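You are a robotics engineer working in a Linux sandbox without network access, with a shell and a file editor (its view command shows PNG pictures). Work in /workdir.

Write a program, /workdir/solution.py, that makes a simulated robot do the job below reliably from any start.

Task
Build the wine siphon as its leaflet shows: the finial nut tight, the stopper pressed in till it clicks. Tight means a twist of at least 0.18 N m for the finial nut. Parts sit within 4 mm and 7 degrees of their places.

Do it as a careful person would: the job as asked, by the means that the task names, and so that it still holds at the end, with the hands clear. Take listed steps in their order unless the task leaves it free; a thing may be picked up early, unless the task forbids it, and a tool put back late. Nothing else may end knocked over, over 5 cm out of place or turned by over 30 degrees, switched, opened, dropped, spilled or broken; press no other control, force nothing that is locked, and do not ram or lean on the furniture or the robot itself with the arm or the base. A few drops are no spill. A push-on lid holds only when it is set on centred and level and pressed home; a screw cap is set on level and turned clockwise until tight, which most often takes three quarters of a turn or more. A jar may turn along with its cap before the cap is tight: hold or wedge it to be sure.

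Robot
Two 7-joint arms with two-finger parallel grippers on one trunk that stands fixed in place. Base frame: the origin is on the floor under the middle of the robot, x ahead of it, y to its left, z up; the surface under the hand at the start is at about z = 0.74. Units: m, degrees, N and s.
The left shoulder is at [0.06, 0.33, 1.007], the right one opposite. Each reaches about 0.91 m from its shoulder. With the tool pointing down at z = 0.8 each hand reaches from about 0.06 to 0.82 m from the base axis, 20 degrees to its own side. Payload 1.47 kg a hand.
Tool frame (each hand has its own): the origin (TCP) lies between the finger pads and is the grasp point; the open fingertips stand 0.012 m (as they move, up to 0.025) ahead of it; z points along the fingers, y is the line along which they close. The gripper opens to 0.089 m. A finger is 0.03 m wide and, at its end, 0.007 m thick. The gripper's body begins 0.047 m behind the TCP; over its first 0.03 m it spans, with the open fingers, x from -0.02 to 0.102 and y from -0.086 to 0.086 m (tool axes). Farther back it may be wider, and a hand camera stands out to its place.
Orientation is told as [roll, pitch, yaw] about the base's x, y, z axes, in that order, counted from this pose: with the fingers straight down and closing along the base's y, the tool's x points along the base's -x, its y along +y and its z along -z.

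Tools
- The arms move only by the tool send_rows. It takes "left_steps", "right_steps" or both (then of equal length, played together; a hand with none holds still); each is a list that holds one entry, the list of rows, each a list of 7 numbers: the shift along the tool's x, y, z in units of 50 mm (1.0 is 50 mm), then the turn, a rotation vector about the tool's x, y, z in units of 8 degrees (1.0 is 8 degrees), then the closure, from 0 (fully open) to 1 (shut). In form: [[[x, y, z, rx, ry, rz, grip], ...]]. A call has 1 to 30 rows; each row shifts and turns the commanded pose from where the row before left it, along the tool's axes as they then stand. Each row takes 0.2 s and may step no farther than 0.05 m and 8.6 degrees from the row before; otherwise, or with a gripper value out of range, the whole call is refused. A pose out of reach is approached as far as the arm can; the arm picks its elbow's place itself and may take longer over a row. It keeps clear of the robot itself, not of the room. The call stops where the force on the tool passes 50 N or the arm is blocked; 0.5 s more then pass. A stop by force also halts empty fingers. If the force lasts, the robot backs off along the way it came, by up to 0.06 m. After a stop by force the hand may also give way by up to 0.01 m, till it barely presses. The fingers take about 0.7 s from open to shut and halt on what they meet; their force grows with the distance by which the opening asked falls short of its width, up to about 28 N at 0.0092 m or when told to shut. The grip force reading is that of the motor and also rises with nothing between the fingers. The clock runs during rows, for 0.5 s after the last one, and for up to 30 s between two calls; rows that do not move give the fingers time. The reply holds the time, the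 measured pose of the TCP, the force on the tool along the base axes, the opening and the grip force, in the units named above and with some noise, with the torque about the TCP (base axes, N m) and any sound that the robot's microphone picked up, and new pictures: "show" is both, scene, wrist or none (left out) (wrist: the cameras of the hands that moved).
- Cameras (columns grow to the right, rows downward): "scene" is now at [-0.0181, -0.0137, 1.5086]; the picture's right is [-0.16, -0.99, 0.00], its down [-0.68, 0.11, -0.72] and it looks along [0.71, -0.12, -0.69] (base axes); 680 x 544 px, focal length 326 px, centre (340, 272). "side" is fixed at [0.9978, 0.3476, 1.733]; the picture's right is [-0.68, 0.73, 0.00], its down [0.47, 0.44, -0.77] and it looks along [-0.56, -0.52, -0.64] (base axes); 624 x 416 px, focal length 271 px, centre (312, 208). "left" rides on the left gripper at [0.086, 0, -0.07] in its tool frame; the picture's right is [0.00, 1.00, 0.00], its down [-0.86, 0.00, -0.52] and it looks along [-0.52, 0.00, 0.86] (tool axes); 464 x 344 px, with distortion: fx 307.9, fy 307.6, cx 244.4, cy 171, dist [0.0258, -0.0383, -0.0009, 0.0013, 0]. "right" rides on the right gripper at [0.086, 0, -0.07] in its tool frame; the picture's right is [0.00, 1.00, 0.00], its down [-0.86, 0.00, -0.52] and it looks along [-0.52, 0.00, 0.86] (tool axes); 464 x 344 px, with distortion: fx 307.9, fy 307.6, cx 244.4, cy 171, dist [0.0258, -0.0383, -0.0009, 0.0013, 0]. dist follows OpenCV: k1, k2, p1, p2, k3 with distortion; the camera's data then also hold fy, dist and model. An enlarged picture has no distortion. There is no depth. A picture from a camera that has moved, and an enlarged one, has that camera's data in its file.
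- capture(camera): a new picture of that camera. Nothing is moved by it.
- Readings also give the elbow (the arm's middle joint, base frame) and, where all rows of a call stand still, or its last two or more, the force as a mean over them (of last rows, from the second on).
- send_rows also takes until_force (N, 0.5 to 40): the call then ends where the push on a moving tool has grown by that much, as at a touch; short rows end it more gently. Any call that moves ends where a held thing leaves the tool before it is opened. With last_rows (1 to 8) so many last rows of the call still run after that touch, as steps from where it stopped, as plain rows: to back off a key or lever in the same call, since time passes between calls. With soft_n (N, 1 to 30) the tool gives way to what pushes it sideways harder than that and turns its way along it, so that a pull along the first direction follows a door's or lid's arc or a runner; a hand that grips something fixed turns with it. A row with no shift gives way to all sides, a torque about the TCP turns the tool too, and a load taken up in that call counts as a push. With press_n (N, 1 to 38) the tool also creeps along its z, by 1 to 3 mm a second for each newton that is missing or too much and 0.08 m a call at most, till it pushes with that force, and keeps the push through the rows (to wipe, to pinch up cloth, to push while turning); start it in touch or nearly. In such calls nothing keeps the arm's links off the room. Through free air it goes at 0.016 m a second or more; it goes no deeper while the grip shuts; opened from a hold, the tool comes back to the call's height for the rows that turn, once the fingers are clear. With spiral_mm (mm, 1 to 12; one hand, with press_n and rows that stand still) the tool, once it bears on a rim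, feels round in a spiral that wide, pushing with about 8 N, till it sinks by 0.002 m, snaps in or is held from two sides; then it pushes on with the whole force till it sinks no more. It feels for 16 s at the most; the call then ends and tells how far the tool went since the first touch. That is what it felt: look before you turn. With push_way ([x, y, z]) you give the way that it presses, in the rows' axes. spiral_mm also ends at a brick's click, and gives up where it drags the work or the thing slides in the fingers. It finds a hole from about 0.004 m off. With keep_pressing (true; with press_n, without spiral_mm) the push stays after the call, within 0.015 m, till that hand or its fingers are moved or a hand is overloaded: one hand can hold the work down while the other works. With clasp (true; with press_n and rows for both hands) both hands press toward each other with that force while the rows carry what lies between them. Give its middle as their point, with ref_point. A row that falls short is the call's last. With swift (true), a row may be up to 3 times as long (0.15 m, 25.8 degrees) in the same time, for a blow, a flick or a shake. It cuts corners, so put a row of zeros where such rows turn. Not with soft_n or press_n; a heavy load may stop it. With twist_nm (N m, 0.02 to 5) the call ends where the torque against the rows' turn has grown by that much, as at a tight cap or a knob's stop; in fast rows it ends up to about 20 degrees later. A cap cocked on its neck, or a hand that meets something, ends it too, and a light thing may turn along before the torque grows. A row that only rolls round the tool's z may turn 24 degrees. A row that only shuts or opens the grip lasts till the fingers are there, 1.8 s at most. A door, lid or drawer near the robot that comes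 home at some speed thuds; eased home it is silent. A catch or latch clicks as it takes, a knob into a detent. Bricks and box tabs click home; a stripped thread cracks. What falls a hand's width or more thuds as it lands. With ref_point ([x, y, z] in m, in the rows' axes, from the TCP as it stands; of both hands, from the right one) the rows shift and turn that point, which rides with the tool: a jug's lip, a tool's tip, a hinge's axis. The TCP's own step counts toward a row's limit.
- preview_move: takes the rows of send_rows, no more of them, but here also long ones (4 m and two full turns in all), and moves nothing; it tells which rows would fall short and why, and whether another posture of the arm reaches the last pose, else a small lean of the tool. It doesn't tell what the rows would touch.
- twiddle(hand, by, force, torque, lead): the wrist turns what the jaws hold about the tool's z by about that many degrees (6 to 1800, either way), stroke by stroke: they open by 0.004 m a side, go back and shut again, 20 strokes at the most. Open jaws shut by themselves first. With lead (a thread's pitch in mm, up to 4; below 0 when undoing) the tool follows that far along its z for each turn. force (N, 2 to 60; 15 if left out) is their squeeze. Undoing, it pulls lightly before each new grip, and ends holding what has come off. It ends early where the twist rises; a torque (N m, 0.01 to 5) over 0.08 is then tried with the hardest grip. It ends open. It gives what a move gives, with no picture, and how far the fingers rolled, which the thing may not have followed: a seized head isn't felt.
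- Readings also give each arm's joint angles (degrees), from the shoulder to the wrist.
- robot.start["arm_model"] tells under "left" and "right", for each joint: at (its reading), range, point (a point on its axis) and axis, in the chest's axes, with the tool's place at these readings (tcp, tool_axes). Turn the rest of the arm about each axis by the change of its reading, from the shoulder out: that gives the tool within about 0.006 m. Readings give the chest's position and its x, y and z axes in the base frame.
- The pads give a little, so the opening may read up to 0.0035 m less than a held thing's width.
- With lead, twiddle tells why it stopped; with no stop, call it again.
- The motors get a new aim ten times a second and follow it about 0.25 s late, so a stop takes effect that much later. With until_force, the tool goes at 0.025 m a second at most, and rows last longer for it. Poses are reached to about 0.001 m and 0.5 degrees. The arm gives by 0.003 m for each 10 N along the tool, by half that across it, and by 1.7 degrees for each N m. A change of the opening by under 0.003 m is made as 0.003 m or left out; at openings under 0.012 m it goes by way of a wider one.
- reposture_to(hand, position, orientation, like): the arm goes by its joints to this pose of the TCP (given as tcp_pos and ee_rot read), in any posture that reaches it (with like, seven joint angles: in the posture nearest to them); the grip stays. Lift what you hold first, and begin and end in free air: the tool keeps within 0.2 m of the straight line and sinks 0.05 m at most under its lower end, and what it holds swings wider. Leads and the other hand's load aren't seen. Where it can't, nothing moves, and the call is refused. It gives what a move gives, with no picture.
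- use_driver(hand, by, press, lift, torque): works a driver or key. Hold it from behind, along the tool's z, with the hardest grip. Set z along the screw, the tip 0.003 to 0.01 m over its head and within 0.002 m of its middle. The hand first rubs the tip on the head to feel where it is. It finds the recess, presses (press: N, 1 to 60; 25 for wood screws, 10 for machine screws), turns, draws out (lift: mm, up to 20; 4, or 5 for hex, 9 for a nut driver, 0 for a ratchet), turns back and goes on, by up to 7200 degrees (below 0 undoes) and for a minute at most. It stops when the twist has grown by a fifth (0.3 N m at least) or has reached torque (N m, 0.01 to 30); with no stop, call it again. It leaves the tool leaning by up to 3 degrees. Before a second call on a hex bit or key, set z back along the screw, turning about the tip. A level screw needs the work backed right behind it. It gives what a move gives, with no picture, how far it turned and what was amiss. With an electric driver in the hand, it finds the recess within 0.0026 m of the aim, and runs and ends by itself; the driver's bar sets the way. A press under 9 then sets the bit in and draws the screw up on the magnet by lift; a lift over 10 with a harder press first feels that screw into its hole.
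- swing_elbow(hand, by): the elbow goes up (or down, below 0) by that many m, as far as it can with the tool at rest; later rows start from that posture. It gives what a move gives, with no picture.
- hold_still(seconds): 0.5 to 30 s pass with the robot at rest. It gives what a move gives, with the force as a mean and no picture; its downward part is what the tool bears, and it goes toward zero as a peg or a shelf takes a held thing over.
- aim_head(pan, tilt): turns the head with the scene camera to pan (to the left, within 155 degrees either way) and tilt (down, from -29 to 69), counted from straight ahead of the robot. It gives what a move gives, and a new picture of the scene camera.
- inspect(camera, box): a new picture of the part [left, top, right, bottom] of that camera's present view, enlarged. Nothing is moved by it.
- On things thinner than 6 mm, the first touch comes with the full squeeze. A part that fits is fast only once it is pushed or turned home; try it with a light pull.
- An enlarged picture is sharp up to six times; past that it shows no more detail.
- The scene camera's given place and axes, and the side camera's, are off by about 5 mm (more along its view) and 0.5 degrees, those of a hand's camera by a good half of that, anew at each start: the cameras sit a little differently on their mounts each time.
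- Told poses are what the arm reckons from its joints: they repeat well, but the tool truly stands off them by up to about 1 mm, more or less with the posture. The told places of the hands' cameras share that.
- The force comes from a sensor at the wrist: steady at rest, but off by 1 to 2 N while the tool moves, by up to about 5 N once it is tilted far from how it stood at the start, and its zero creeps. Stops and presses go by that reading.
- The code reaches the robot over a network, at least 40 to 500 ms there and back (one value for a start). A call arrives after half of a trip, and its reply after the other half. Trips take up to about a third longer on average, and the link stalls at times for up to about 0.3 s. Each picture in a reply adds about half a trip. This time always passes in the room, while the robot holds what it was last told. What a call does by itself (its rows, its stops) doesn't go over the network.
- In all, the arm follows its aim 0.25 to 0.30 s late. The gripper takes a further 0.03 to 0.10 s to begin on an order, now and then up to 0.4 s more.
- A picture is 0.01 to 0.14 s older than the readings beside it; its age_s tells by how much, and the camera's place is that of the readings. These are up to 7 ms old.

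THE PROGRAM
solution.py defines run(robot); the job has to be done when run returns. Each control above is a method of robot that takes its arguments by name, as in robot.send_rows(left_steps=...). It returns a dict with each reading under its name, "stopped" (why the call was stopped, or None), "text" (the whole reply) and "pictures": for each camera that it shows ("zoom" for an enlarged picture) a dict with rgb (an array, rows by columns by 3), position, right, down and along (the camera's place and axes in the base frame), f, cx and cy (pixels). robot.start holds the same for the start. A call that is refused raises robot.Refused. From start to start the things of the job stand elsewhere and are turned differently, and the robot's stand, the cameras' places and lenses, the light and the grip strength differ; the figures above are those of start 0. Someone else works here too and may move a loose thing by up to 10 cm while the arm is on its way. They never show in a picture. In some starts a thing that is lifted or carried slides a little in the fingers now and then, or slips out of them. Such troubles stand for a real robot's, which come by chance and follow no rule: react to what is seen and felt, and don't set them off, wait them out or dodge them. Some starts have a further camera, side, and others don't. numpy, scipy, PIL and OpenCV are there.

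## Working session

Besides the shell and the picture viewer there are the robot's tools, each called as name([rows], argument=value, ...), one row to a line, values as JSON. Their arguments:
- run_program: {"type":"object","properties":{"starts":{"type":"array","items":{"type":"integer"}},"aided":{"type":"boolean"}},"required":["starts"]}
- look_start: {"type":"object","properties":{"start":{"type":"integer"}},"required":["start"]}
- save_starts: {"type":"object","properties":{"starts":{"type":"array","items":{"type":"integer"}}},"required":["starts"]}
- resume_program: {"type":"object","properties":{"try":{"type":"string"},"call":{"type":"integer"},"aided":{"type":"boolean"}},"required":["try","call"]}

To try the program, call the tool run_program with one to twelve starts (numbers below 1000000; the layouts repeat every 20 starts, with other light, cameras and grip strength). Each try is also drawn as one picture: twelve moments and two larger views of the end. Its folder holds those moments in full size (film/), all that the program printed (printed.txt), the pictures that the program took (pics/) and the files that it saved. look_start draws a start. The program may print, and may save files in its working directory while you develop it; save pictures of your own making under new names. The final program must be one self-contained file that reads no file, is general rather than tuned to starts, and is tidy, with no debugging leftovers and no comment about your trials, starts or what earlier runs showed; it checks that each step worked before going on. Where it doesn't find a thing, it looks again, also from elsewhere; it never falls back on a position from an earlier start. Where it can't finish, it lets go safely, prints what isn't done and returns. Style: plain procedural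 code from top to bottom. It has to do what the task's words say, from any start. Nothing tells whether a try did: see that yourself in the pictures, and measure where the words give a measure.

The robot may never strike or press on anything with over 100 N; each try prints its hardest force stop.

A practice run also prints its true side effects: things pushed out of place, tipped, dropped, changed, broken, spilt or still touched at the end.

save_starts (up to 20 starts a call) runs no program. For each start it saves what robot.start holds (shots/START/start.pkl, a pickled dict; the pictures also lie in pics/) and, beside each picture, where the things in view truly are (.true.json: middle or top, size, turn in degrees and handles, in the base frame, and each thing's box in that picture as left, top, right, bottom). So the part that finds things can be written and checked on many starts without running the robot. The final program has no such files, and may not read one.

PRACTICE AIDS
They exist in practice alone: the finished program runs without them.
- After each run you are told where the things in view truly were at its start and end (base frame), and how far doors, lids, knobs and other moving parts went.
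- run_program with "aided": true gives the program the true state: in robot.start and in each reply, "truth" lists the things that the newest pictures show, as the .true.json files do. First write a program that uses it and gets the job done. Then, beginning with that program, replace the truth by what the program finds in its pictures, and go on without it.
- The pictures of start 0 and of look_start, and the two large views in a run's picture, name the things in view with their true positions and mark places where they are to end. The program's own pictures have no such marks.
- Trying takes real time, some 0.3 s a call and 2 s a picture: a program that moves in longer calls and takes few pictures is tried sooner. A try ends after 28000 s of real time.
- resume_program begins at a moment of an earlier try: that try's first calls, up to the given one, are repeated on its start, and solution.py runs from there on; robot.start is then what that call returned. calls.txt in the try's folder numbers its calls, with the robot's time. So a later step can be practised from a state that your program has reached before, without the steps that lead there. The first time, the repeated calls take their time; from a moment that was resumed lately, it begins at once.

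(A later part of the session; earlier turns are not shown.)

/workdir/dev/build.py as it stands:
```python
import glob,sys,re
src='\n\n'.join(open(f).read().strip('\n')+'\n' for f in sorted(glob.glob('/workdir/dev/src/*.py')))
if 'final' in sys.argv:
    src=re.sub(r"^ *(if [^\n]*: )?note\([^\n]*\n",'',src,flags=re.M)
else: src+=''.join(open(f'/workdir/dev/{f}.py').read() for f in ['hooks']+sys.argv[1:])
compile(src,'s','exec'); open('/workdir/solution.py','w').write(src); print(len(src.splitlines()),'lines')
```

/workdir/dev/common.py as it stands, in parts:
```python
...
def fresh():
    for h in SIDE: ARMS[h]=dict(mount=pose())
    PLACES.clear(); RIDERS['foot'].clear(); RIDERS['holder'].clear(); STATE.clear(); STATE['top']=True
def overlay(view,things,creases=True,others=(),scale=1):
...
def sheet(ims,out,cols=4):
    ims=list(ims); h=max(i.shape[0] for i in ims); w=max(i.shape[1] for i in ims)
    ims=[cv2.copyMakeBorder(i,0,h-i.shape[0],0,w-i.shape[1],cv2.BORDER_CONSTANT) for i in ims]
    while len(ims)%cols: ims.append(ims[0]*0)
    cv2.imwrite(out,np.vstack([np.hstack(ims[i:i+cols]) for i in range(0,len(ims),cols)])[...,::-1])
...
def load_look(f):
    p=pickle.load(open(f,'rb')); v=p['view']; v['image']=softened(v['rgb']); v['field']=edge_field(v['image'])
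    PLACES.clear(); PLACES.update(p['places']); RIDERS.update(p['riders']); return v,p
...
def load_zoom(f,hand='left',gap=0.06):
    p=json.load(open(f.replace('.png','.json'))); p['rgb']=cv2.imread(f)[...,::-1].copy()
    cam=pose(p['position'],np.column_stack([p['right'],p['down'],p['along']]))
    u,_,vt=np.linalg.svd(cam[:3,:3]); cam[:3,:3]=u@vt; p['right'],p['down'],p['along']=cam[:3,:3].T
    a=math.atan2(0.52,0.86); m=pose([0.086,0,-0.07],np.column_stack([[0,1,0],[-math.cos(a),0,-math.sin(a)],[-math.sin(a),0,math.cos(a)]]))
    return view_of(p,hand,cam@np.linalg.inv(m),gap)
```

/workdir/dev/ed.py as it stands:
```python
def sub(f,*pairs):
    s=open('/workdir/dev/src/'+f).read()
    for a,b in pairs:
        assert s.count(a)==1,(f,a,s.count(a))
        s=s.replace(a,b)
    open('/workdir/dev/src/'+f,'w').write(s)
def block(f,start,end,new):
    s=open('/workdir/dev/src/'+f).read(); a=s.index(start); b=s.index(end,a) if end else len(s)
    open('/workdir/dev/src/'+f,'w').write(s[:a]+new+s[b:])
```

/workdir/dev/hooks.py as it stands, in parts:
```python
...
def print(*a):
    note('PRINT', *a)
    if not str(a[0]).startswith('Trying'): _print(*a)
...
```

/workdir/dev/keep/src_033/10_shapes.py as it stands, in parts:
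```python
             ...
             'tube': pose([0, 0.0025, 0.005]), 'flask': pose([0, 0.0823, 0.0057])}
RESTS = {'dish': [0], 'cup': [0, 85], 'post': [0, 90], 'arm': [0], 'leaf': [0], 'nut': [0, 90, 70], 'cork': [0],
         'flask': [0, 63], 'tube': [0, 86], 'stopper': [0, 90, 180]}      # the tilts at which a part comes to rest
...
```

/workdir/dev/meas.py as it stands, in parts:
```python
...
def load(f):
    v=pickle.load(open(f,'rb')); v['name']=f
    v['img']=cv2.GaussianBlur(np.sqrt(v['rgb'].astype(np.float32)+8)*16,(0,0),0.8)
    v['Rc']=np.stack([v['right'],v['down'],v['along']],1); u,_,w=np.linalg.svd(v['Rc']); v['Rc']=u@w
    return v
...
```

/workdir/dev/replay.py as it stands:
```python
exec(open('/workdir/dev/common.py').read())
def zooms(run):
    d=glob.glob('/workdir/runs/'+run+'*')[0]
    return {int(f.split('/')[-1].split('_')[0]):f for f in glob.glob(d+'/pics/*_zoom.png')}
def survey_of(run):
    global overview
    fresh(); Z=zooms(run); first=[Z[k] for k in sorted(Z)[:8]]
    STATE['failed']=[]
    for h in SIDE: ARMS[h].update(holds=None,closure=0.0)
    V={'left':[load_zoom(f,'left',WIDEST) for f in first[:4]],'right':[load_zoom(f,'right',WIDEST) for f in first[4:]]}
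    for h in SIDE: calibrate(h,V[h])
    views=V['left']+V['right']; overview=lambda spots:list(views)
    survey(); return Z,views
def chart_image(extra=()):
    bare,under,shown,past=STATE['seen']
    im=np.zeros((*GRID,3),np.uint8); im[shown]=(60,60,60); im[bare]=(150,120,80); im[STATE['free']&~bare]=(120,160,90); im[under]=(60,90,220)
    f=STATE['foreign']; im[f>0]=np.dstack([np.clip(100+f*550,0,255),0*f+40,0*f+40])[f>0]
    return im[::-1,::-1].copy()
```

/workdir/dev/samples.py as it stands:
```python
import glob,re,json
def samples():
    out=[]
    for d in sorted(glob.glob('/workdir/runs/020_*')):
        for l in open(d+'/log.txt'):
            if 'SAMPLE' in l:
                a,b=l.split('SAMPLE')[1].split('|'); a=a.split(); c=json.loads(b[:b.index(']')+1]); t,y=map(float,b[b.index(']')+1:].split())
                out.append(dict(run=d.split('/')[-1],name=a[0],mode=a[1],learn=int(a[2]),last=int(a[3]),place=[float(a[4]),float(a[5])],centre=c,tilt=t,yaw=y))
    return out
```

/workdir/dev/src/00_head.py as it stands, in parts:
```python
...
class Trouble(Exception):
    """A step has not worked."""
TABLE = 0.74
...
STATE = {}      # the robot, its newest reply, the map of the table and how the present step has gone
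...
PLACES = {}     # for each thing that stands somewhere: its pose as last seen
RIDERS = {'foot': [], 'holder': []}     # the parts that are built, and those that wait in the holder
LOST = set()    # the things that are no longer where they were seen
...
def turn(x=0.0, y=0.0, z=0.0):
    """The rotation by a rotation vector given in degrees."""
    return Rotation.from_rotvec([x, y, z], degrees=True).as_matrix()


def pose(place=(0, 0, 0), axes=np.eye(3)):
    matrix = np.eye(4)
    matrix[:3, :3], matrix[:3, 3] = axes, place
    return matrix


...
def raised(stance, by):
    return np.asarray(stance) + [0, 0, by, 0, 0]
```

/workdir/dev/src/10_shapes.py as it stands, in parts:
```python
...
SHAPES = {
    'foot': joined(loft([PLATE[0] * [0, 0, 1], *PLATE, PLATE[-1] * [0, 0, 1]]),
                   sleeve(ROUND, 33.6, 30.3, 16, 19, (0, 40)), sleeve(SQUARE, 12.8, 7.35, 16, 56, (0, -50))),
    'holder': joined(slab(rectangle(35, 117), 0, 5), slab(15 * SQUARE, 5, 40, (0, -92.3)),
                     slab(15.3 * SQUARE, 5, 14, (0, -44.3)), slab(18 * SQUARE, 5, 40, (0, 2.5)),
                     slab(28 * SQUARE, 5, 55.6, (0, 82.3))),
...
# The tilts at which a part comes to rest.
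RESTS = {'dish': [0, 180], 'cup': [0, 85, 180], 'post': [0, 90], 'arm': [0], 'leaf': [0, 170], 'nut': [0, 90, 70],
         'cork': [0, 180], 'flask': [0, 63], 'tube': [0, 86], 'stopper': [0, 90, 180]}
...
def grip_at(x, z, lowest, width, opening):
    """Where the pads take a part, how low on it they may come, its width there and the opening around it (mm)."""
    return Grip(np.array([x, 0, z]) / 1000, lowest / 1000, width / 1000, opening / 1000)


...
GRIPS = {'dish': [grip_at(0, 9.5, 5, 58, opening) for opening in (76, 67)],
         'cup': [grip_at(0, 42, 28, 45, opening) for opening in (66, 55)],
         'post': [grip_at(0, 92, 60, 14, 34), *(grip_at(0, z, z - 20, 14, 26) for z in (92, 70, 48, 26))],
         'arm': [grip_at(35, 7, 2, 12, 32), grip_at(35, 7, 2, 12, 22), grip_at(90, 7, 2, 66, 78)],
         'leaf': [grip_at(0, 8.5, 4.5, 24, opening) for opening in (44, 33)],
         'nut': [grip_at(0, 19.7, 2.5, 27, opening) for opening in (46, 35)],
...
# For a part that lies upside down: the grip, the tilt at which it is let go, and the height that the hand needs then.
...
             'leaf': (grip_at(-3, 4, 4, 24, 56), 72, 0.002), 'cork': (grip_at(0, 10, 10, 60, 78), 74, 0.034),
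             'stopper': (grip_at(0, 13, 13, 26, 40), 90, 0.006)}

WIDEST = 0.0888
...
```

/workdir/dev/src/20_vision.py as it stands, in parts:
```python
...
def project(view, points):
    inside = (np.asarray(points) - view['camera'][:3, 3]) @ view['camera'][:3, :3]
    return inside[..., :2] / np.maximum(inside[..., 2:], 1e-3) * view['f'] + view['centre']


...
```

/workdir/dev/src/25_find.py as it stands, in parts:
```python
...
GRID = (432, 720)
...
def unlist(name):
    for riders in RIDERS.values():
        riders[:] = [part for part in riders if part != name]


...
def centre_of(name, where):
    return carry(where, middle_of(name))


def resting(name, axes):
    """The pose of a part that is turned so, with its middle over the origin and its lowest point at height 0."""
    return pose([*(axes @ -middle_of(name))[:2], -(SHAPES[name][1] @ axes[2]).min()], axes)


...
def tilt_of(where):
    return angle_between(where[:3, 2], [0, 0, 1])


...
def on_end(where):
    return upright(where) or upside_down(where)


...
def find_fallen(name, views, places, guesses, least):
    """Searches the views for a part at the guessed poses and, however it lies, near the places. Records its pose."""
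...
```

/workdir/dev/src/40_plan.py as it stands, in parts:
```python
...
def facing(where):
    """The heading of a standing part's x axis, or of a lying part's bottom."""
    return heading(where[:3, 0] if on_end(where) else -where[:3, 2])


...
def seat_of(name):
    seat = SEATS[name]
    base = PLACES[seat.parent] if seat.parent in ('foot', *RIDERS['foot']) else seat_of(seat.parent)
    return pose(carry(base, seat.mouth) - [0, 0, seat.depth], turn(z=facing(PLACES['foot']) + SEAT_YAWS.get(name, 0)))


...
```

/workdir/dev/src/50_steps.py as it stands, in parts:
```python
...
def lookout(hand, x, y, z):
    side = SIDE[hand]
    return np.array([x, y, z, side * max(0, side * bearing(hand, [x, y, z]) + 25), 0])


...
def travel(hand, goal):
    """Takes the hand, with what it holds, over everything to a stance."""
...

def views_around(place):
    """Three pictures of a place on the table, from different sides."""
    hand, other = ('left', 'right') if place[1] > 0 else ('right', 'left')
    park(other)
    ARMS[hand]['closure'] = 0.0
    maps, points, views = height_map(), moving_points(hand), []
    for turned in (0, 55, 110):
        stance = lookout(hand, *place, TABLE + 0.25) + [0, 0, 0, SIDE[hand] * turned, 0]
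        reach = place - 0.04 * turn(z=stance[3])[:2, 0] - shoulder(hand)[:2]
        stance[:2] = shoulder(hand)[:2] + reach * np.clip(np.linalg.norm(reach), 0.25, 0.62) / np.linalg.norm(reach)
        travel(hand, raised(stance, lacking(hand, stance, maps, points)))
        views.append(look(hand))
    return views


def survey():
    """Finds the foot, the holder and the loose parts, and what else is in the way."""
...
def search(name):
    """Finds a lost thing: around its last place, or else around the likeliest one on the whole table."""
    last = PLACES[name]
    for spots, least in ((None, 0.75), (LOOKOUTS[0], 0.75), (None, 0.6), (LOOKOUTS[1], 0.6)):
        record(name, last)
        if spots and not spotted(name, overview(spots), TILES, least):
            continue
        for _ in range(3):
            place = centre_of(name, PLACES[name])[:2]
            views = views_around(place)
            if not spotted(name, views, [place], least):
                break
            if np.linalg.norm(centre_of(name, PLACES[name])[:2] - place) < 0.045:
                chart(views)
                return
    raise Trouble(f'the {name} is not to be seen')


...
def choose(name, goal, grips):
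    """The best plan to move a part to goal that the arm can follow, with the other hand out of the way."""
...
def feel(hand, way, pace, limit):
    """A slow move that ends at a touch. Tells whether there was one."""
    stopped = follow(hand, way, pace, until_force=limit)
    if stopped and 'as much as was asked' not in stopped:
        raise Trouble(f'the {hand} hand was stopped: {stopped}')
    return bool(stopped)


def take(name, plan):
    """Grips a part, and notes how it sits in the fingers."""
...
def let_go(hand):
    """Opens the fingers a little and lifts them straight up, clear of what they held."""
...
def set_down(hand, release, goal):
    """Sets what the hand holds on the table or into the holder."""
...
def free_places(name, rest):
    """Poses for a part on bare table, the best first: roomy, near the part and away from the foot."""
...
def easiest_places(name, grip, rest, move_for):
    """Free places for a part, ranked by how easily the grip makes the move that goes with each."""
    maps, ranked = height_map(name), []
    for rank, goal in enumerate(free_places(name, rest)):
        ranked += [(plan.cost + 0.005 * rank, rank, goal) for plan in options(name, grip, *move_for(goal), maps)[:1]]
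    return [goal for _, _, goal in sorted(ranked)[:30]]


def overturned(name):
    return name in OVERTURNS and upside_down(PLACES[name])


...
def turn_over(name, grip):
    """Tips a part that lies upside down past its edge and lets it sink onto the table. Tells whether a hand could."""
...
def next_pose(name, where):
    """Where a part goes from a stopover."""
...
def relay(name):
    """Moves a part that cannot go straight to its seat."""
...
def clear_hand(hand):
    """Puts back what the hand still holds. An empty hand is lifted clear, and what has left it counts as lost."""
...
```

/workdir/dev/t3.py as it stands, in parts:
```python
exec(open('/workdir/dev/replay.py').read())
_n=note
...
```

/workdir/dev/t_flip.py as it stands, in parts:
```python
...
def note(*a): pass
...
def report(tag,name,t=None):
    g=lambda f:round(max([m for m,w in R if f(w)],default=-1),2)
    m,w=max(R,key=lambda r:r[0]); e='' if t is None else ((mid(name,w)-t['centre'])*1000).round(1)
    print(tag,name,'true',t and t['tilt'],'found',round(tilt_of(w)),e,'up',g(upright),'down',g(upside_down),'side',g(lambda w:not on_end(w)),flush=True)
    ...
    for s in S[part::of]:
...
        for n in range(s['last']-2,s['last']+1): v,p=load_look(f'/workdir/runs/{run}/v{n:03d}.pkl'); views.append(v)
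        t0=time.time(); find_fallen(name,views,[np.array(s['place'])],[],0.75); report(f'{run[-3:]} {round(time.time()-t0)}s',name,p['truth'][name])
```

View /tmp/a.png

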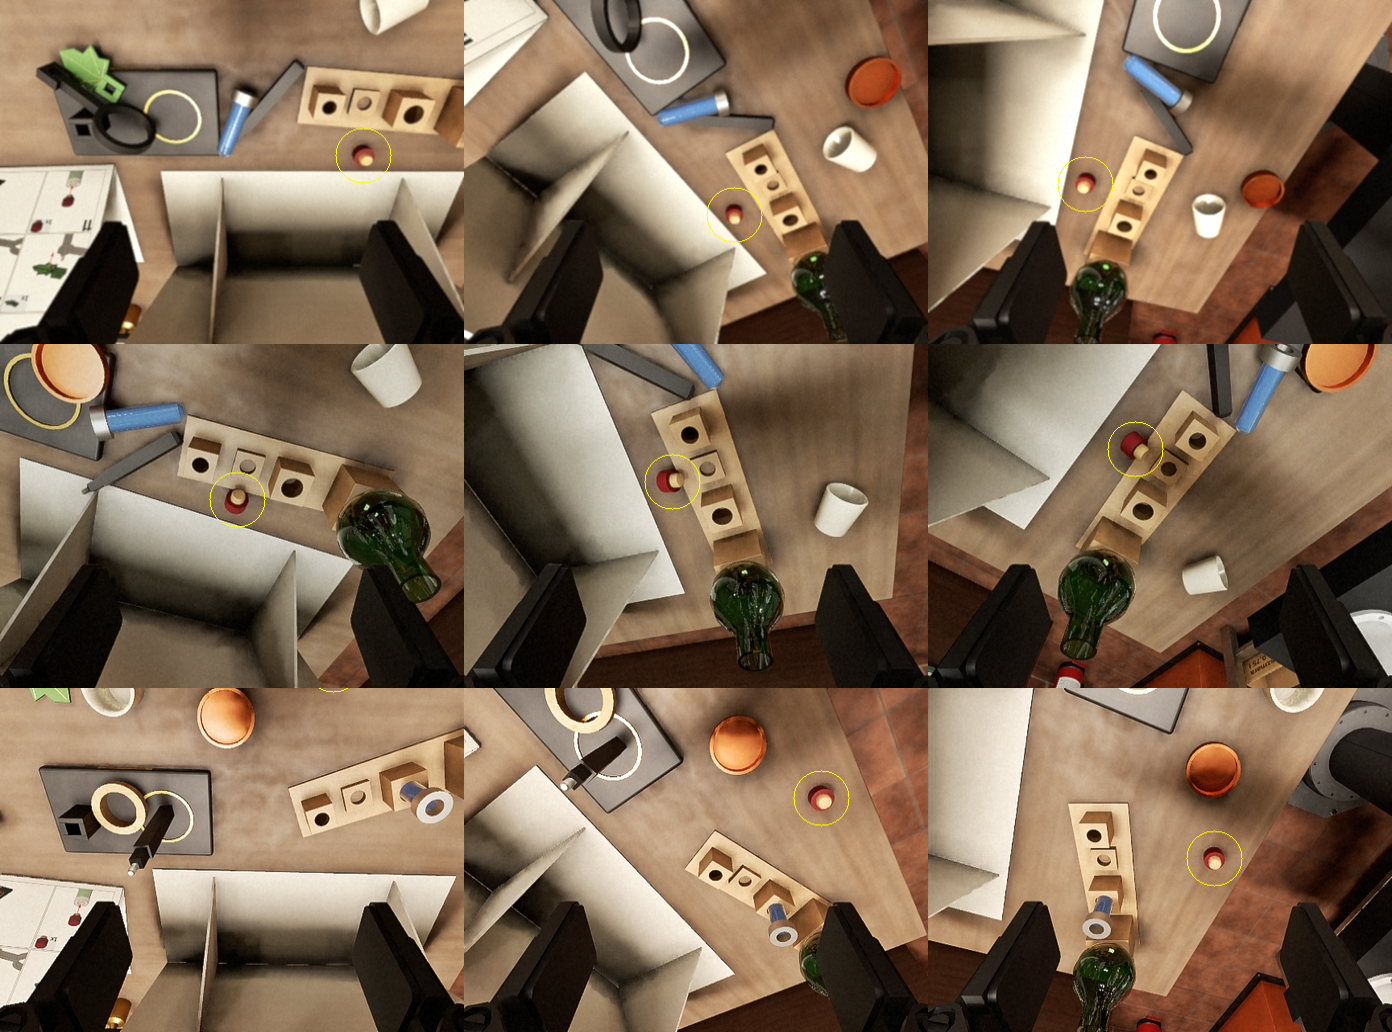

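```bash
cd /workdir/dev; cat > t_flip2.py <<'E'
import sys; sys.argv=sys.argv[:1]
exec(open('/workdir/dev/t_flip.py').read())
for s in samples():
    if s['name']=='stopper' and s['centre'][2]>0.7:
        run,name=s['run'],s['name']; fresh(); P,STATE['foreign'],STATE['free'],STATE['wood']=pickle.load(open(f'/workdir/runs/{run}/world2.pkl','rb')); views=[]; STATE['top']=np.ones(GRID,bool)
        for n in range(s['last']-2,s['last']+1): v,p=load_look(f'/workdir/runs/{run}/v{n:03d}.pkl'); views.append(v)
        t0=time.time(); find_fallen(name,views,[np.array(s['centre'][:2])+0.02],[],0.75); report(f'{run[-3:]} {round(time.time()-t0)}s',name,p['truth'][name])
E
cat > t_flip3.py <<'E'
import sys; sys.argv=sys.argv[:1]
exec(open('/workdir/dev/replay.py').read())
exec(open('/workdir/dev/t_flip.py').read())
Z,_=survey_of('042_start7359'); print(sorted(Z))
for n in ('dish','cup','post','arm'): PLACES[n]=seat_of(n); unlist(n); RIDERS['foot'].append(n)
ims=[]
for group in ((240,243,245),(248,250,252)):
    views=[load_zoom(Z[k],'right',WIDEST) for k in group]
    v=views[0]; eye=v['camera'][:3,3]; place=(eye+v['camera'][:3,2]*(TABLE-eye[2])/v['camera'][2,2])[:2]
    find_fallen('leaf',views,[place],[],0.75); report(str(group),'leaf'); print(centre_of('leaf',PLACES['leaf']),facing(PLACES['leaf']))
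    ims+=[overlay(v,[(SHAPES['leaf'],PLACES['leaf'])],scale=2) for v in views]
ims=[]+ims
out=[]
for im,v in zip(ims,[load_zoom(Z[k],'right',WIDEST) for k in (240,243,245,248,250,252)]):
    c=(project(v,centre_of('leaf',PLACES['leaf']))*2).astype(int); im=cv2.copyMakeBorder(im,200,200,200,200,cv2.BORDER_CONSTANT); out.append(cv2.resize(im[c[1]+80:c[1]+320,c[0]+80:c[0]+320],(420,420)))
sheet(out,'/tmp/a.png',3)
E
export OMP_NUM_THREADS=1 OPENBLAS_NUM_THREADS=1; (python3 t_flip2.py > /tmp/f0.txt 2>&1 & python3 t_flip3.py > /tmp/f1.txt 2>&1; wait); cat /tmp/f0.txt /tmp/f1.txt
```

```text
102 23s stopper true 180 found 90 [0.8 1.9 1. ] up 0.94 down -1 side 1.1
104 14s stopper true 92 found 0 [ 1.7 -4.3 -0.5] up 1.23 down 0.91 side 1.2
107 30s stopper true 119 found 50 [ 5.8 -0.3 -2.9] up 1.22 down 0.96 side 1.26
109 18s stopper true 180 found 180 [0.3 0.4 0.5] up 1.4 down 1.4 side 1.24
[7, 9, 13, 16, 20, 22, 26, 29, 35, 39, 51, 53, 56, 63, 67, 74, 83, 86, 88, 95, 104, 111, 113, 121, 124, 130, 135, 137, 142, 145, 147, 150, 152, 154, 159, 161, 168, 170, 175, 180, 182, 190, 192, 198, 205, 207, 216, 218, 223, 226, 229, 240, 243, 245, 248, 250, 252, 257, 259, 273, 278, 280, 282, 286, 288, 299, 301, 304, 306, 308, 311, 314, 316, 330, 335, 337, 339, 346, 348, 350, 355, 357, 363, 365, 367, 372, 374, 386, 391, 393, 395, 399, 401, 406, 408, 410, 414, 416]
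(240, 243, 245) leaf true None found 0  up 1.44 down 1.35 side -1
[ 0.42 -0.08  0.75] -87.75989107848409
(248, 250, 252) leaf true None found 0  up 1.34 down 1.3 side -1
[ 0.42 -0.08  0.75] -87.20959318764574
```

View /tmp/a.png

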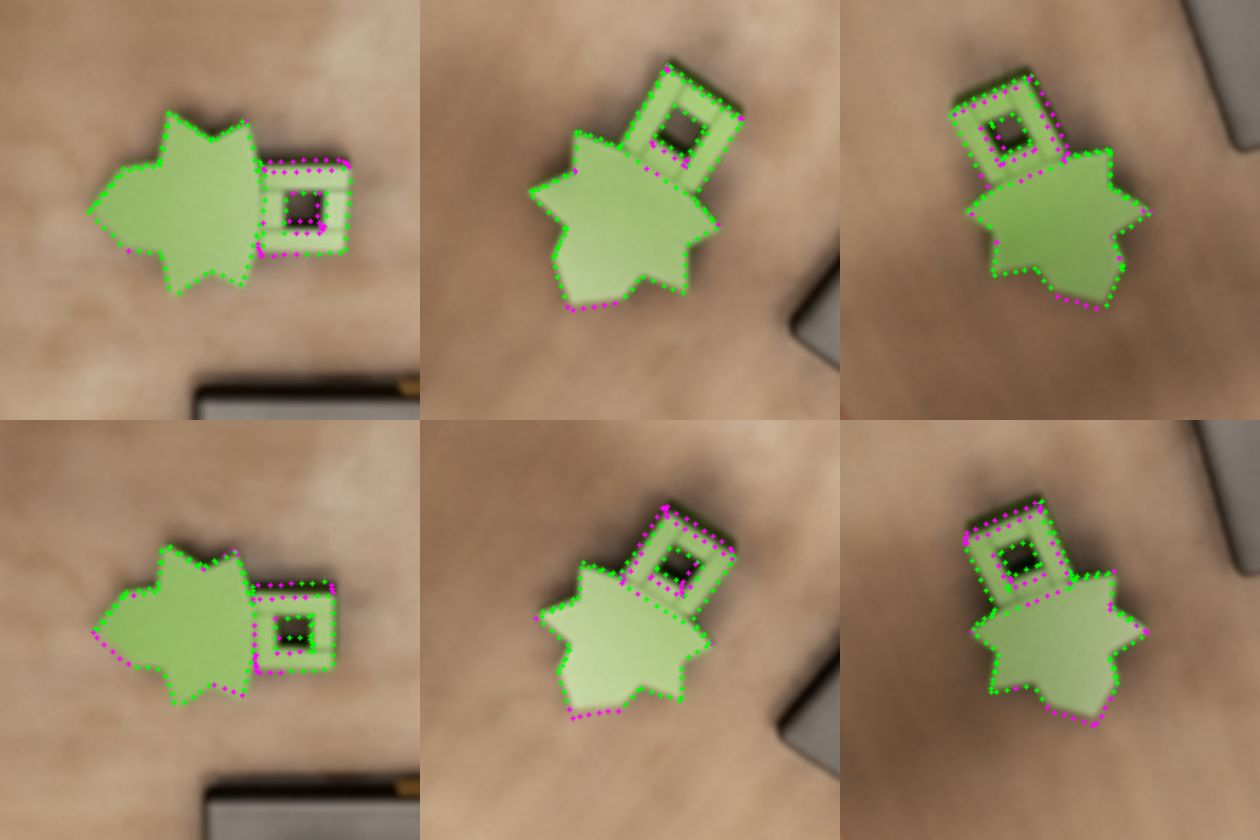

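```bash
cd /workdir/dev; python3 - <<'E'
from ed import *
sub('10_shapes.py',
("RESTS = {'dish': [0, 180], ","RESTS = {'dish': [0], "),
("""OVERTURNS = {'dish': (grip_at(0, 4, 4, 58, 76), 70, 0.034), 'cup': (grip_at(0, 16, 16, 41, 66), 90, 0.002),
             'leaf': (grip_at(-3, 4, 4, 24, 56), 72, 0.002), 'cork': (grip_at(0, 10, 10, 60, 78), 74, 0.034),
             'stopper': (grip_at(0, 13, 13, 26, 40), 90, 0.006)}
""","""OVERTURNS = {'cup': (grip_at(0, 16, 16, 41, 66), 90, 0.002), 'leaf': (grip_at(-3, 4, 4, 24, 56), 72, 0.002),
             'cork': (grip_at(0, 10, 10, 60, 78), 74, 0.034), 'stopper': (grip_at(0, 13, 13, 26, 40), 90, 0.006)}
"""))
sub('50_steps.py',
("def views_around(place):","def views_around(place, height):"),
("stance = lookout(hand, *place, TABLE + 0.25) +","stance = lookout(hand, *place, TABLE + height) +"),
("            views = views_around(place)\n","            views = views_around(place, 0.25)\n"))
E
cat > x_flip.py <<'E'

# ================================================================ samples of parts in known attitudes
_confirm, _attitudes = confirm, attitudes
def _sample(name, tag):
    first = _N['look'] + 1
    far = views_around(centre_of(name, PLACES[name])[:2] + np.random.normal(size=2) * 0.015, 0.25); t = _TRUTH[name]
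    PLACES[name] = pose(np.array(t['centre']) - centre_of(name, PLACES[name])) @ PLACES[name]
    near = views_around(np.array(t['centre'][:2]), 0.09); t = _TRUTH[name]
    note('SAMPLE', name, tag, first, t['centre'], t['tilt'], {k: v for k, v in t.items() if k not in ('centre', 'tilt', 'name')})
    return far + near, t
def _locate(name, views, t):
    global attitudes
    attitudes = lambda n: [a for a in _attitudes(n) if abs(tilt_of(pose(axes=a)) - t['tilt']) < 12]
    try: find_fallen(name, views, [np.array(t['centre'][:2])], [], 0.3)
    finally: attitudes = _attitudes
def _blind(step):
    global confirm
    confirm = lambda *a: None
    try: return step()
    finally: confirm = _confirm
def _put(name, grip, rest):
    for goal in easiest_places(name, grip, rest, lambda goal: (PLACES[name], goal)) if not on_end(rest) else free_places(name, rest):
        plan = choose(name, goal, [grip])
        if plan:
            take(name, plan); travel(plan.hand, raised(plan.release, 0.015)); feel(plan.hand, raised(plan.release, -0.001), 0.002, 3); let_go(plan.hand); return
    raise Trouble('no plan')
def _flat(name):
    _sample(name, 'upright')
    w = PLACES[name]; PLACES[name] = pose([*centre_of(name, w)[:2], TABLE], turn(z=facing(w) + 180)) @ resting(name, turn(y=RESTS[name][-1]))
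    keep = OVERTURNS[name]; OVERTURNS[name] = (keep[0], 66 if name == 'leaf' else 70, keep[2])
    try:
        for _ in range(2):
            if _blind(lambda: turn_over(name, keep[0])): break
            note('MOVE FIRST'); flipped = PLACES[name]; PLACES[name] = w
            goal = easiest_places(name, keep[0], resting(name, turn(y=RESTS[name][-1])), lambda g: (g, next_pose(name, g)))[0]
            w = pose([*centre_of(name, goal)[:2], TABLE], turn(z=facing(goal))) @ resting(name, turn())
            plan = choose(name, w, GRIPS[name]); take(name, plan); set_down(plan.hand, plan.release, w); PLACES[name] = goal
    finally: OVERTURNS[name] = keep
    _back(name)
def _back(name):
    views, t = _sample(name, 'flipped'); _locate(name, views, t); LOST.clear()
    for _ in range(2):
        if overturned(name) and not LOST: relay(name)
    views, t = _sample(name, 'back'); _locate(name, views, t); LOST.clear()
def _round(name):
    grip = OVERTURNS[name][0] if name == 'cup' else GRIPS[name][0]
    if name == 'stopper': _put(name, grip, resting(name, turn()))
    views, t = _sample(name, 'upright'); _locate(name, views, t)
    _put(name, grip, pose([0, 0, 0.006]) @ resting(name, turn(y=90)))
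    views, t = _sample(name, 'lying'); w = PLACES[name]; _locate(name, views, t)
    if PLACES[name][:3, 2] @ w[:3, 2] < 0.5: note('REVERSED'); PLACES[name] = w
    _blind(lambda: _put(name, OVERTURNS[name][0]._replace(point=np.array([0, 0, 0.014 if name == 'stopper' else 0.016])), pose([0, 0, 0.006 * (name == 'stopper')]) @ resting(name, turn(y=180))))
    _back(name)
def build():
    survey(); STATE['failed'] = []
    for name, job in (('leaf', _flat), ('stopper', _round), ('cork', _flat) if np.random.rand() < 0.6 else ('cup', _round)):
        try: job(name)
        except Trouble as trouble:
            note('TROUBLE', name, trouble); clear_hand(STATE['tried'][0]); LOST.clear()
E
python3 lint.py; python3 build.py x_flip
```

```text
unused top ['run']
2011 lines
```

run_program(starts=[600,601,602,603], aided=true)

```text
start 600: the program ran to its end; ended at 363 s after 135 calls; force stops 0; side effects: none; picture: runs/043_start600/film.png
truly, at the start (base frame, m): copper drip dish middle [0.495, -0.07, 0.747], turned -24.0 degrees; stoneware tasting cup middle [0.498, 0.073, 0.764], turned 38.0 degrees; square iron post middle [0.633, 0.108, 0.813], turned -96.0 degrees; ring arm middle [0.644, -0.285, 0.746], turned 11.0 degrees; iron vine leaf middle [0.508, -0.331, 0.746], turned 18.0 degrees; cork ring middle [0.671, -0.467, 0.749], turned -94.0 degrees; siphon flask middle [0.65, 0.282, 0.823], turned 84.0 degrees; ice tube middle [0.642, 0.202, 0.786], turned 84.0 degrees; finial nut middle [0.503, -0.183, 0.753], turned -90.0 degrees; tube stopper middle [0.637, 0.156, 0.757], turned 84.0 degrees; parts holder middle [0.642, 0.2, 0.768], turned -96.0 degrees; siphon foot middle [0.63, -0.09, 0.768], turned -90.0 degrees; tap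 leaflet middle [0.811, 0.13, 0.873], turned 90.0 degrees
truly, at the end (base frame, m): copper drip dish middle [0.495, -0.07, 0.747], turned -24.0 degrees; stoneware tasting cup middle [0.514, 0.118, 0.764], turned 49.0 degrees; square iron post middle [0.633, 0.108, 0.813], turned -96.0 degrees; ring arm middle [0.644, -0.285, 0.746], turned 11.0 degrees; iron vine leaf middle [0.517, -0.347, 0.746], turned 129.0 degrees; cork ring middle [0.671, -0.467, 0.749], turned -94.0 degrees; siphon flask middle [0.65, 0.282, 0.823], turned 84.0 degrees; ice tube middle [0.642, 0.202, 0.786], turned 84.0 degrees; finial nut middle [0.503, -0.183, 0.753], turned -90.0 degrees; tube stopper middle [0.637, 0.156, 0.757], turned 84.0 degrees
Not done: dish, cup, post, arm, leaf, nut, cork, flask, tube, stopper.

start 601: the program ran to its end; ended at 414 s after 135 calls; force stops 0; side effects: none; picture: runs/043_start601/film.png
truly, at the start (base frame, m): copper drip dish middle [0.387, 0.002, 0.747], turned 103.0 degrees; stoneware tasting cup middle [0.384, 0.266, 0.764], turned -7.0 degrees; square iron post middle [0.555, 0.157, 0.813], turned -88.0 degrees; ring arm middle [0.578, -0.22, 0.746], turned -100.0 degrees; iron vine leaf middle [0.422, -0.166, 0.746], turned -92.0 degrees; cork ring middle [0.436, -0.497, 0.749], turned 156.0 degrees; siphon flask middle [0.55, 0.332, 0.823], turned 92.0 degrees; ice tube middle [0.552, 0.252, 0.786], turned 92.0 degrees; finial nut middle [0.629, -0.352, 0.753], turned 172.0 degrees; tube stopper middle [0.554, 0.205, 0.757], turned 92.0 degrees; siphon foot middle [0.53, 0.01, 0.768], turned -90.0 degrees; parts holder middle [0.553, 0.249, 0.768], turned -88.0 degrees; siphon leaflet middle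 [0.781, -0.24, 0.873], turned -88.0 degrees; tap leaflet middle [0.711, 0.23, 0.873], turned 90.0 degrees
truly, at the end (base frame, m): copper drip dish middle [0.387, 0.002, 0.747], turned 103.0 degrees; stoneware tasting cup middle [0.385, 0.19, 0.764], turned -7.0 degrees; square iron post middle [0.555, 0.157, 0.813], turned -88.0 degrees; ring arm middle [0.578, -0.22, 0.746], turned -100.0 degrees; iron vine leaf middle [0.436, -0.184, 0.746], turned -150.0 degrees; cork ring middle [0.436, -0.497, 0.749], turned 156.0 degrees; siphon flask middle [0.55, 0.332, 0.823], turned 92.0 degrees; ice tube middle [0.552, 0.252, 0.786], turned 92.0 degrees; finial nut middle [0.629, -0.352, 0.753], turned 172.0 degrees; tube stopper middle [0.554, 0.205, 0.757], turned 92.0 degrees; basket pin middle [0.585, -0.52, 0.769], turned 90.0 degrees; parts holder middle [0.553, 0.249, 0.768], turned -88.0 degrees; basket pin middle [0.585, -0.57, 0.769], turned 90.0 degrees; pin block middle [0.585, -0.545, 0.751], turned 90.0 degrees
Not done: dish, cup, post, arm, leaf, nut, cork, flask, tube, stopper.

start 602: the program ran to its end; ended at 393 s after 132 calls; force stops 0; side effects: none; picture: runs/043_start602/film.png
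truly, at the start (base frame, m): copper drip dish middle [0.354, 0.126, 0.747], turned 99.0 degrees; stoneware tasting cup middle [0.424, 0.245, 0.764], turned 48.0 degrees; square iron post middle [0.51, 0.129, 0.813], turned -95.0 degrees; ring arm middle [0.403, -0.231, 0.746], turned 96.0 degrees; iron vine leaf middle [0.389, -0.059, 0.746], turned 163.0 degrees; cork ring middle [0.454, -0.498, 0.749], turned 151.0 degrees; siphon flask middle [0.524, 0.303, 0.823], turned 85.0 degrees; ice tube middle [0.517, 0.223, 0.786], turned 85.0 degrees; finial nut middle [0.508, -0.378, 0.753], turned -90.0 degrees; tube stopper middle [0.514, 0.176, 0.757], turned 85.0 degrees; parts holder middle [0.517, 0.221, 0.768], turned -95.0 degrees; siphon foot middle [0.53, -0.09, 0.768], turned -90.0 degrees; tap leaflet middle [0.711, 0.13, 0.873], turned 90.0 degrees; siphon leaflet middle [0.707, -0.348, 0.873], turned -88.0 degrees
truly, at the end (base frame, m): copper drip dish middle [0.354, 0.126, 0.747], turned 99.0 degrees; stoneware tasting cup middle [0.424, 0.245, 0.764], turned 48.0 degrees; square iron post middle [0.51, 0.129, 0.813], turned -95.0 degrees; ring arm middle [0.403, -0.231, 0.746], turned 96.0 degrees; iron vine leaf middle [0.373, 0.019, 0.746], turned 15.0 degrees; cork ring middle [0.454, -0.498, 0.749], turned 151.0 degrees; siphon flask middle [0.524, 0.303, 0.823], turned 85.0 degrees; ice tube middle [0.517, 0.223, 0.786], turned 85.0 degrees; finial nut middle [0.508, -0.378, 0.753], turned -90.0 degrees; tube stopper middle [0.514, 0.176, 0.757], turned 85.0 degrees; parts holder middle [0.517, 0.221, 0.768], turned -95.0 degrees; basket pin middle [0.585, -0.62, 0.769], turned 90.0 degrees; siphon leaflet middle [0.707, -0.348, 0.873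], turned -88.0 degrees
Not done: dish, cup, post, arm, leaf, nut, cork, flask, tube, stopper.

start 603: the program ran to its end; ended at 375 s after 120 calls; force stops 0; side effects: none; picture: runs/043_start603/film.png
truly, at the start (base frame, m): copper drip dish middle [0.381, 0.071, 0.747], turned 30.0 degrees; stoneware tasting cup middle [0.402, -0.162, 0.764], turned 94.0 degrees; square iron post middle [0.519, 0.073, 0.813], turned -84.0 degrees; ring arm middle [0.548, -0.387, 0.746], turned -73.0 degrees; iron vine leaf middle [0.543, -0.555, 0.746], turned 26.0 degrees; cork ring middle [0.407, -0.534, 0.749], turned -161.0 degrees; siphon flask middle [0.501, 0.247, 0.823], turned 96.0 degrees; ice tube middle [0.509, 0.167, 0.786], turned 96.0 degrees; finial nut middle [0.421, -0.268, 0.753], turned -107.0 degrees; tube stopper middle [0.514, 0.12, 0.757], turned 96.0 degrees; parts holder middle [0.509, 0.165, 0.768], turned -84.0 degrees; tap leaflet middle [0.711, 0.08, 0.873], turned 90.0 degrees; siphon foot middle [0.53, -0.14, 0.768], turned -90.0 degrees
truly, at the end (base frame, m): copper drip dish middle [0.381, 0.071, 0.747], turned 30.0 degrees; stoneware tasting cup middle [0.415, -0.377, 0.764], turned 94.0 degrees; square iron post middle [0.519, 0.073, 0.813], turned -84.0 degrees; ring arm middle [0.548, -0.387, 0.746], turned -73.0 degrees; iron vine leaf middle [0.441, -0.574, 0.746], turned -86.0 degrees; cork ring middle [0.392, -0.537, 0.749], turned -164.0 degrees; siphon flask middle [0.501, 0.247, 0.823], turned 96.0 degrees; ice tube middle [0.509, 0.167, 0.786], turned 96.0 degrees; finial nut middle [0.421, -0.268, 0.753], turned -107.0 degrees; tube stopper middle [0.514, 0.12, 0.757], turned 96.0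 degrees; parts holder middle [0.509, 0.165, 0.768], turned -84.0 degrees
Not done: dish, cup, post, arm, leaf, nut, cork, flask, tube, stopper.
```

```bash
cd /workdir; cp dev/keep/final_034.py solution.py; for s in 600 601 602 603; do echo == $s; grep -E "SAMPLE|TROUBLE|plan|gripped|MOVE|REVERSED|fallen|STOP|HEARD|drag|Error|preview" runs/043_start$s/log.txt | cut -c1-210; done
```

```text
== 600
  94.3 L14 SAMPLE leaf upright 9 [0.508, -0.331, 0.746] 0 {'size': [0.074, 0.054, 0.012], 'yaw': 18.0, 'foot_top_z': [0.74, 0.752]}
 100.1 L14 plan leaf right [   0.47    -0.343    0.77  -162.342  -52.   ] [  0.492  -0.335   0.81  -60.     52.   ] [-8.   0.  22.2] [-0.003  0.     0.004] 0.056
 114.1 L16 gripped leaf 0.0239 [ 0.6 -0.3  0.7  0.   0. ] [ 107.  -52. -130.  165.  -10.  -52.  -55.] [ 0.17 -0.56  1.16]
 148.1 L22 SAMPLE leaf flipped 17 [0.495, -0.34, 0.744] 170 {'size': [0.074, 0.054, 0.012], 'yaw': -62.0, 'foot_top_z': [0.731, 0.756]}
 148.1 L22 fallen leaf [(1.46, [0.495, -0.34, 0.744], 170), (1.46, [0.495, -0.34, 0.744], 170)] []
 173.3 L22 plan leaf right [   0.476   -0.305    0.771 -242.42   -50.   ] [   0.516   -0.35     0.814 -240.      50.   ] [-7.5  0.  22.8] [-0.003  0.     0.004] 0.056
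 193.3 L24 gripped leaf 0.0239 [-0.3 -1.6  1.2 -0.2 -0.1] [ 14.  19.  10. 139. -78.  55. 152.] [ 0.2  -0.29  1.27]
 231.3 L30 SAMPLE leaf back 25 [0.517, -0.347, 0.746] 0 {'size': [0.074, 0.054, 0.012], 'yaw': 129.0, 'foot_top_z': [0.74, 0.752]}
 231.3 L30 fallen leaf [(1.53, [0.517, -0.347, 0.746], 0), (1.53, [0.517, -0.347, 0.746], 0)] []
 231.3 L30 TROUBLE stopper no plan
 282.0 L36 SAMPLE cup upright 31 [0.498, 0.073, 0.764] 0 {'size': [0.046, 0.046, 0.048], 'yaw': 38.0, 'foot_top_z': [0.74, 0.788]}
 282.0 L36 fallen cup [(1.54, [0.497, 0.073, 0.764], 1), (1.39, [0.497, 0.073, 0.764], 1)] []
 282.0 L36 plan cup left [ 0.497  0.073  0.767 86.63  -1.   ] [ 0.514  0.11   0.779 90.    23.   ] [ 0.  0. 11.] [0.    0.    0.016] 0.066
 319.4 L38 gripped cup 0.0437 [-1.2 -0.5  1.4 -0.2  0.2] [ 30.  25.   0. 121.   2.  34. -65.] [0.21 0.24 1.25]
 351.3 L44 SAMPLE cup lying 39 [0.514, 0.118, 0.764] 0 {'size': [0.046, 0.046, 0.048], 'yaw': 49.0, 'foot_top_z': [0.74, 0.788]}
 351.3 L44 fallen cup [(1.61, [0.514, 0.118, 0.764], 1), (1.47, [0.514, 0.118, 0.764], 1)] []
 351.3 L44 TROUBLE cup no plan
 362.6 L44 END real 435 {'send_rows': 218, 'inspect': 52, 'preview_move': 13, 'reposture_to': 3} cpu 106
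== 601
 107.4 L14 SAMPLE leaf upright 9 [0.422, -0.166, 0.746] 0 {'size': [0.074, 0.054, 0.012], 'yaw': -92.0, 'foot_top_z': [0.74, 0.752]}
 114.3 L14 plan leaf left [  0.423  -0.126   0.77   88.709 -52.   ] [ 0.372 -0.138  0.81   0.    52.   ] [-8.   0.  22.2] [-0.003  0.     0.004] 0.056
 132.6 L16 gripped leaf 0.0239 [-1.   0.2  0.3 -0.1  0. ] [ -13.   60.   66.  122.   57.   -6. -127.] [0.33 0.34 1.13]
 181.1 L22 SAMPLE leaf flipped 17 [0.359, -0.15, 0.744] 170 {'size': [0.074, 0.054, 0.012], 'yaw': -25.0, 'foot_top_z': [0.731, 0.756]}
 181.1 L22 fallen leaf [(1.39, [0.359, -0.15, 0.744], 170), (1.39, [0.359, -0.15, 0.744], 170)] []
 181.1 L22 plan leaf right [   0.323   -0.133    0.771 -204.721  -50.   ] [   0.44    -0.182    0.814 -150.      50.   ] [-7.5  0.  22.8] [-0.003  0.     0.004] 0.056
 222.6 L24 gripped leaf 0.0239 [-1.  -1.2  0.1  0.2 -0.1] [ 54.   8.   9. 156. -80.  52. 159.] [ 0.11 -0.25  1.29]
 266.7 L30 SAMPLE leaf back 25 [0.436, -0.184, 0.746] 0 {'size': [0.074, 0.054, 0.012], 'yaw': -150.0, 'foot_top_z': [0.74, 0.752]}
 266.7 L30 fallen leaf [(1.48, [0.435, -0.184, 0.746], 0), (1.48, [0.435, -0.184, 0.746], 0)] []
 266.7 L30 TROUBLE stopper no plan
 324.1 L36 SAMPLE cup upright 31 [0.384, 0.266, 0.764] 0 {'size': [0.046, 0.046, 0.048], 'yaw': -7.0, 'foot_top_z': [0.74, 0.788]}
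 324.1 L36 fallen cup [(1.49, [0.384, 0.265, 0.764], 1), (1.34, [0.384, 0.265, 0.764], 1)] []
 324.1 L36 plan cup left [ 0.384  0.266  0.767 88.221 -1.   ] [ 0.42   0.262  0.779 90.    23.   ] [ 0.  0. 11.] [0.    0.    0.016] 0.066
 363.5 L38 gripped cup 0.0441 [ 0.8 -0.5  2.5 -0.1 -0.1] [ 55.   0. -44. 158.   3.  22. -84.] [0.11 0.32 1.3 ]
 401.3 L44 SAMPLE cup lying 39 [0.385, 0.19, 0.764] 0 {'size': [0.046, 0.046, 0.048], 'yaw': -7.0, 'foot_top_z': [0.74, 0.788]}
 401.3 L44 fallen cup [(1.09, [0.385, 0.19, 0.764], 0), (0.96, [0.385, 0.19, 0.764], 1)] []
 401.3 L44 TROUBLE cup no plan
 414.2 L44 END real 450 {'send_rows': 233, 'inspect': 59, 'preview_move': 21} cpu 104
== 602
 104.2 L14 SAMPLE leaf upright 9 [0.389, -0.059, 0.746] 0 {'size': [0.074, 0.054, 0.012], 'yaw': 163.0, 'foot_top_z': [0.74, 0.752]}
 104.2 L14 MOVE FIRST
 112.8 L14 plan leaf left [ 0.412 -0.07   0.77  73.07   0.   ] [ 0.394 -0.083  0.77   0.     0.   ] [-4.   0.  21.5] [0.     0.     0.0085] 0.044
 132.9 L16 gripped leaf 0.0239 [ 0.   0.3 -0.6  0.3 -0.1] [ 35.  29.  14. 114. -11.  38. -51.] [0.21 0.21 1.24]
 163.1 L17 plan leaf right [  0.398  -0.098   0.77  -90.    -52.   ] [  0.38   -0.051   0.81  -60.     52.   ] [-8.   0.  22.2] [-0.003  0.     0.004] 0.056
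 185.1 L19 gripped leaf 0.0239 [-0.9  1.   2.1  0.2 -0.3] [  56.   21.  -42.  145.   95.   62. -155.] [ 0.17 -0.23  1.27]
 225.3 L25 SAMPLE leaf flipped 20 [0.372, -0.064, 0.744] 170 {'size': [0.074, 0.054, 0.012], 'yaw': -57.0, 'foot_top_z': [0.731, 0.756]}
 225.3 L25 fallen leaf [(1.49, [0.372, -0.065, 0.744], 170), (1.49, [0.372, -0.065, 0.744], 170)] []
 258.4 L25 plan leaf left [  0.351  -0.032   0.771 123.108 -48.   ] [ 0.372  0.008  0.814 30.    48.   ] [-7.5  0.  22.5] [-0.003  0.     0.004] 0.056
 277.6 L27 gripped leaf 0.0239 [ 0.  -0.5  1.6  0.1 -0.2] [ 12.  38.  37. 156.   6. -54. -29.] [0.26 0.25 1.21]
 316.1 L33 SAMPLE leaf back 28 [0.373, 0.019, 0.746] 0 {'size': [0.074, 0.054, 0.012], 'yaw': 15.0, 'foot_top_z': [0.74, 0.752]}
 316.1 L33 fallen leaf [(1.46, [0.372, 0.018, 0.746], 0), (1.46, [0.372, 0.018, 0.746], 0)] []
 316.1 L33 TROUBLE stopper no plan
 370.6 L39 SAMPLE cup upright 34 [0.424, 0.245, 0.764] 0 {'size': [0.046, 0.046, 0.048], 'yaw': 48.0, 'foot_top_z': [0.74, 0.788]}
 370.6 L39 fallen cup [(1.46, [0.424, 0.244, 0.764], 0), (1.31, [0.424, 0.244, 0.764], 0)] []
 370.6 L39 TROUBLE cup no plan
 392.4 L39 END real 442 {'send_rows': 241, 'inspect': 51, 'preview_move': 3, 'reposture_to': 6} cpu 99
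== 603
 102.8 L14 SAMPLE leaf upright 9 [0.543, -0.555, 0.746] 0 {'size': [0.074, 0.054, 0.012], 'yaw': 26.0, 'foot_top_z': [0.74, 0.752]}
 115.3 L14 plan leaf right [   0.507   -0.572    0.77  -155.166  -52.   ] [  0.486  -0.58    0.81  -90.     52.   ] [-8.   0.  22.2] [-0.003  0.     0.004] 0.056
 132.2 L16 gripped leaf 0.024 [-0.9  0.3 -0.3 -0.1 -0.1] [ -18.   29.  -26.  128.   96.   58. -146.] [ 0.23 -0.41  1.24]
 174.8 L22 SAMPLE leaf flipped 17 [0.441, -0.574, 0.746] 0 {'size': [0.074, 0.054, 0.012], 'yaw': -86.0, 'foot_top_z': [0.74, 0.752]}
 174.8 L22 fallen leaf [(1.32, [0.441, -0.574, 0.746], 0), (1.31, [0.441, -0.573, 0.746], 0)] []
 214.8 L28 SAMPLE leaf back 23 [0.441, -0.574, 0.746] 0 {'size': [0.074, 0.054, 0.012], 'yaw': -86.0, 'foot_top_z': [0.74, 0.752]}
 214.8 L28 fallen leaf [(1.29, [0.441, -0.573, 0.746], 0), (1.29, [0.441, -0.573, 0.746], 0)] []
 239.7 L28 TROUBLE stopper no plan
 277.0 L34 SAMPLE cup upright 29 [0.402, -0.162, 0.764] 0 {'size': [0.046, 0.046, 0.048], 'yaw': 94.0, 'foot_top_z': [0.74, 0.788]}
 277.0 L34 fallen cup [(1.39, [0.401, -0.162, 0.764], 0), (1.24, [0.401, -0.162, 0.764], 0)] []
 277.0 L34 plan cup right [  0.401  -0.162   0.767 -89.378   1.   ] [  0.416  -0.382   0.779 -90.    -23.   ] [ 0.  0. 11.] [0.    0.    0.016] 0.066
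 324.6 L36 gripped cup 0.0444 [ 1.1 -0.3  2.2  0.2 -0.1] [ 40.   8. -12. 147.   2.  26. -64.] [ 0.14 -0.28  1.29]
 362.0 L42 SAMPLE cup lying 37 [0.415, -0.377, 0.764] 0 {'size': [0.046, 0.046, 0.048], 'yaw': 94.0, 'foot_top_z': [0.74, 0.788]}
 362.0 L42 fallen cup [(1.45, [0.414, -0.377, 0.764], 0), (1.3, [0.414, -0.377, 0.764], 0)] []
 362.0 L42 TROUBLE cup no plan
 374.6 L42 END real 431 {'send_rows': 207, 'inspect': 61, 'reposture_to': 8, 'preview_move': 15} cpu 110
```

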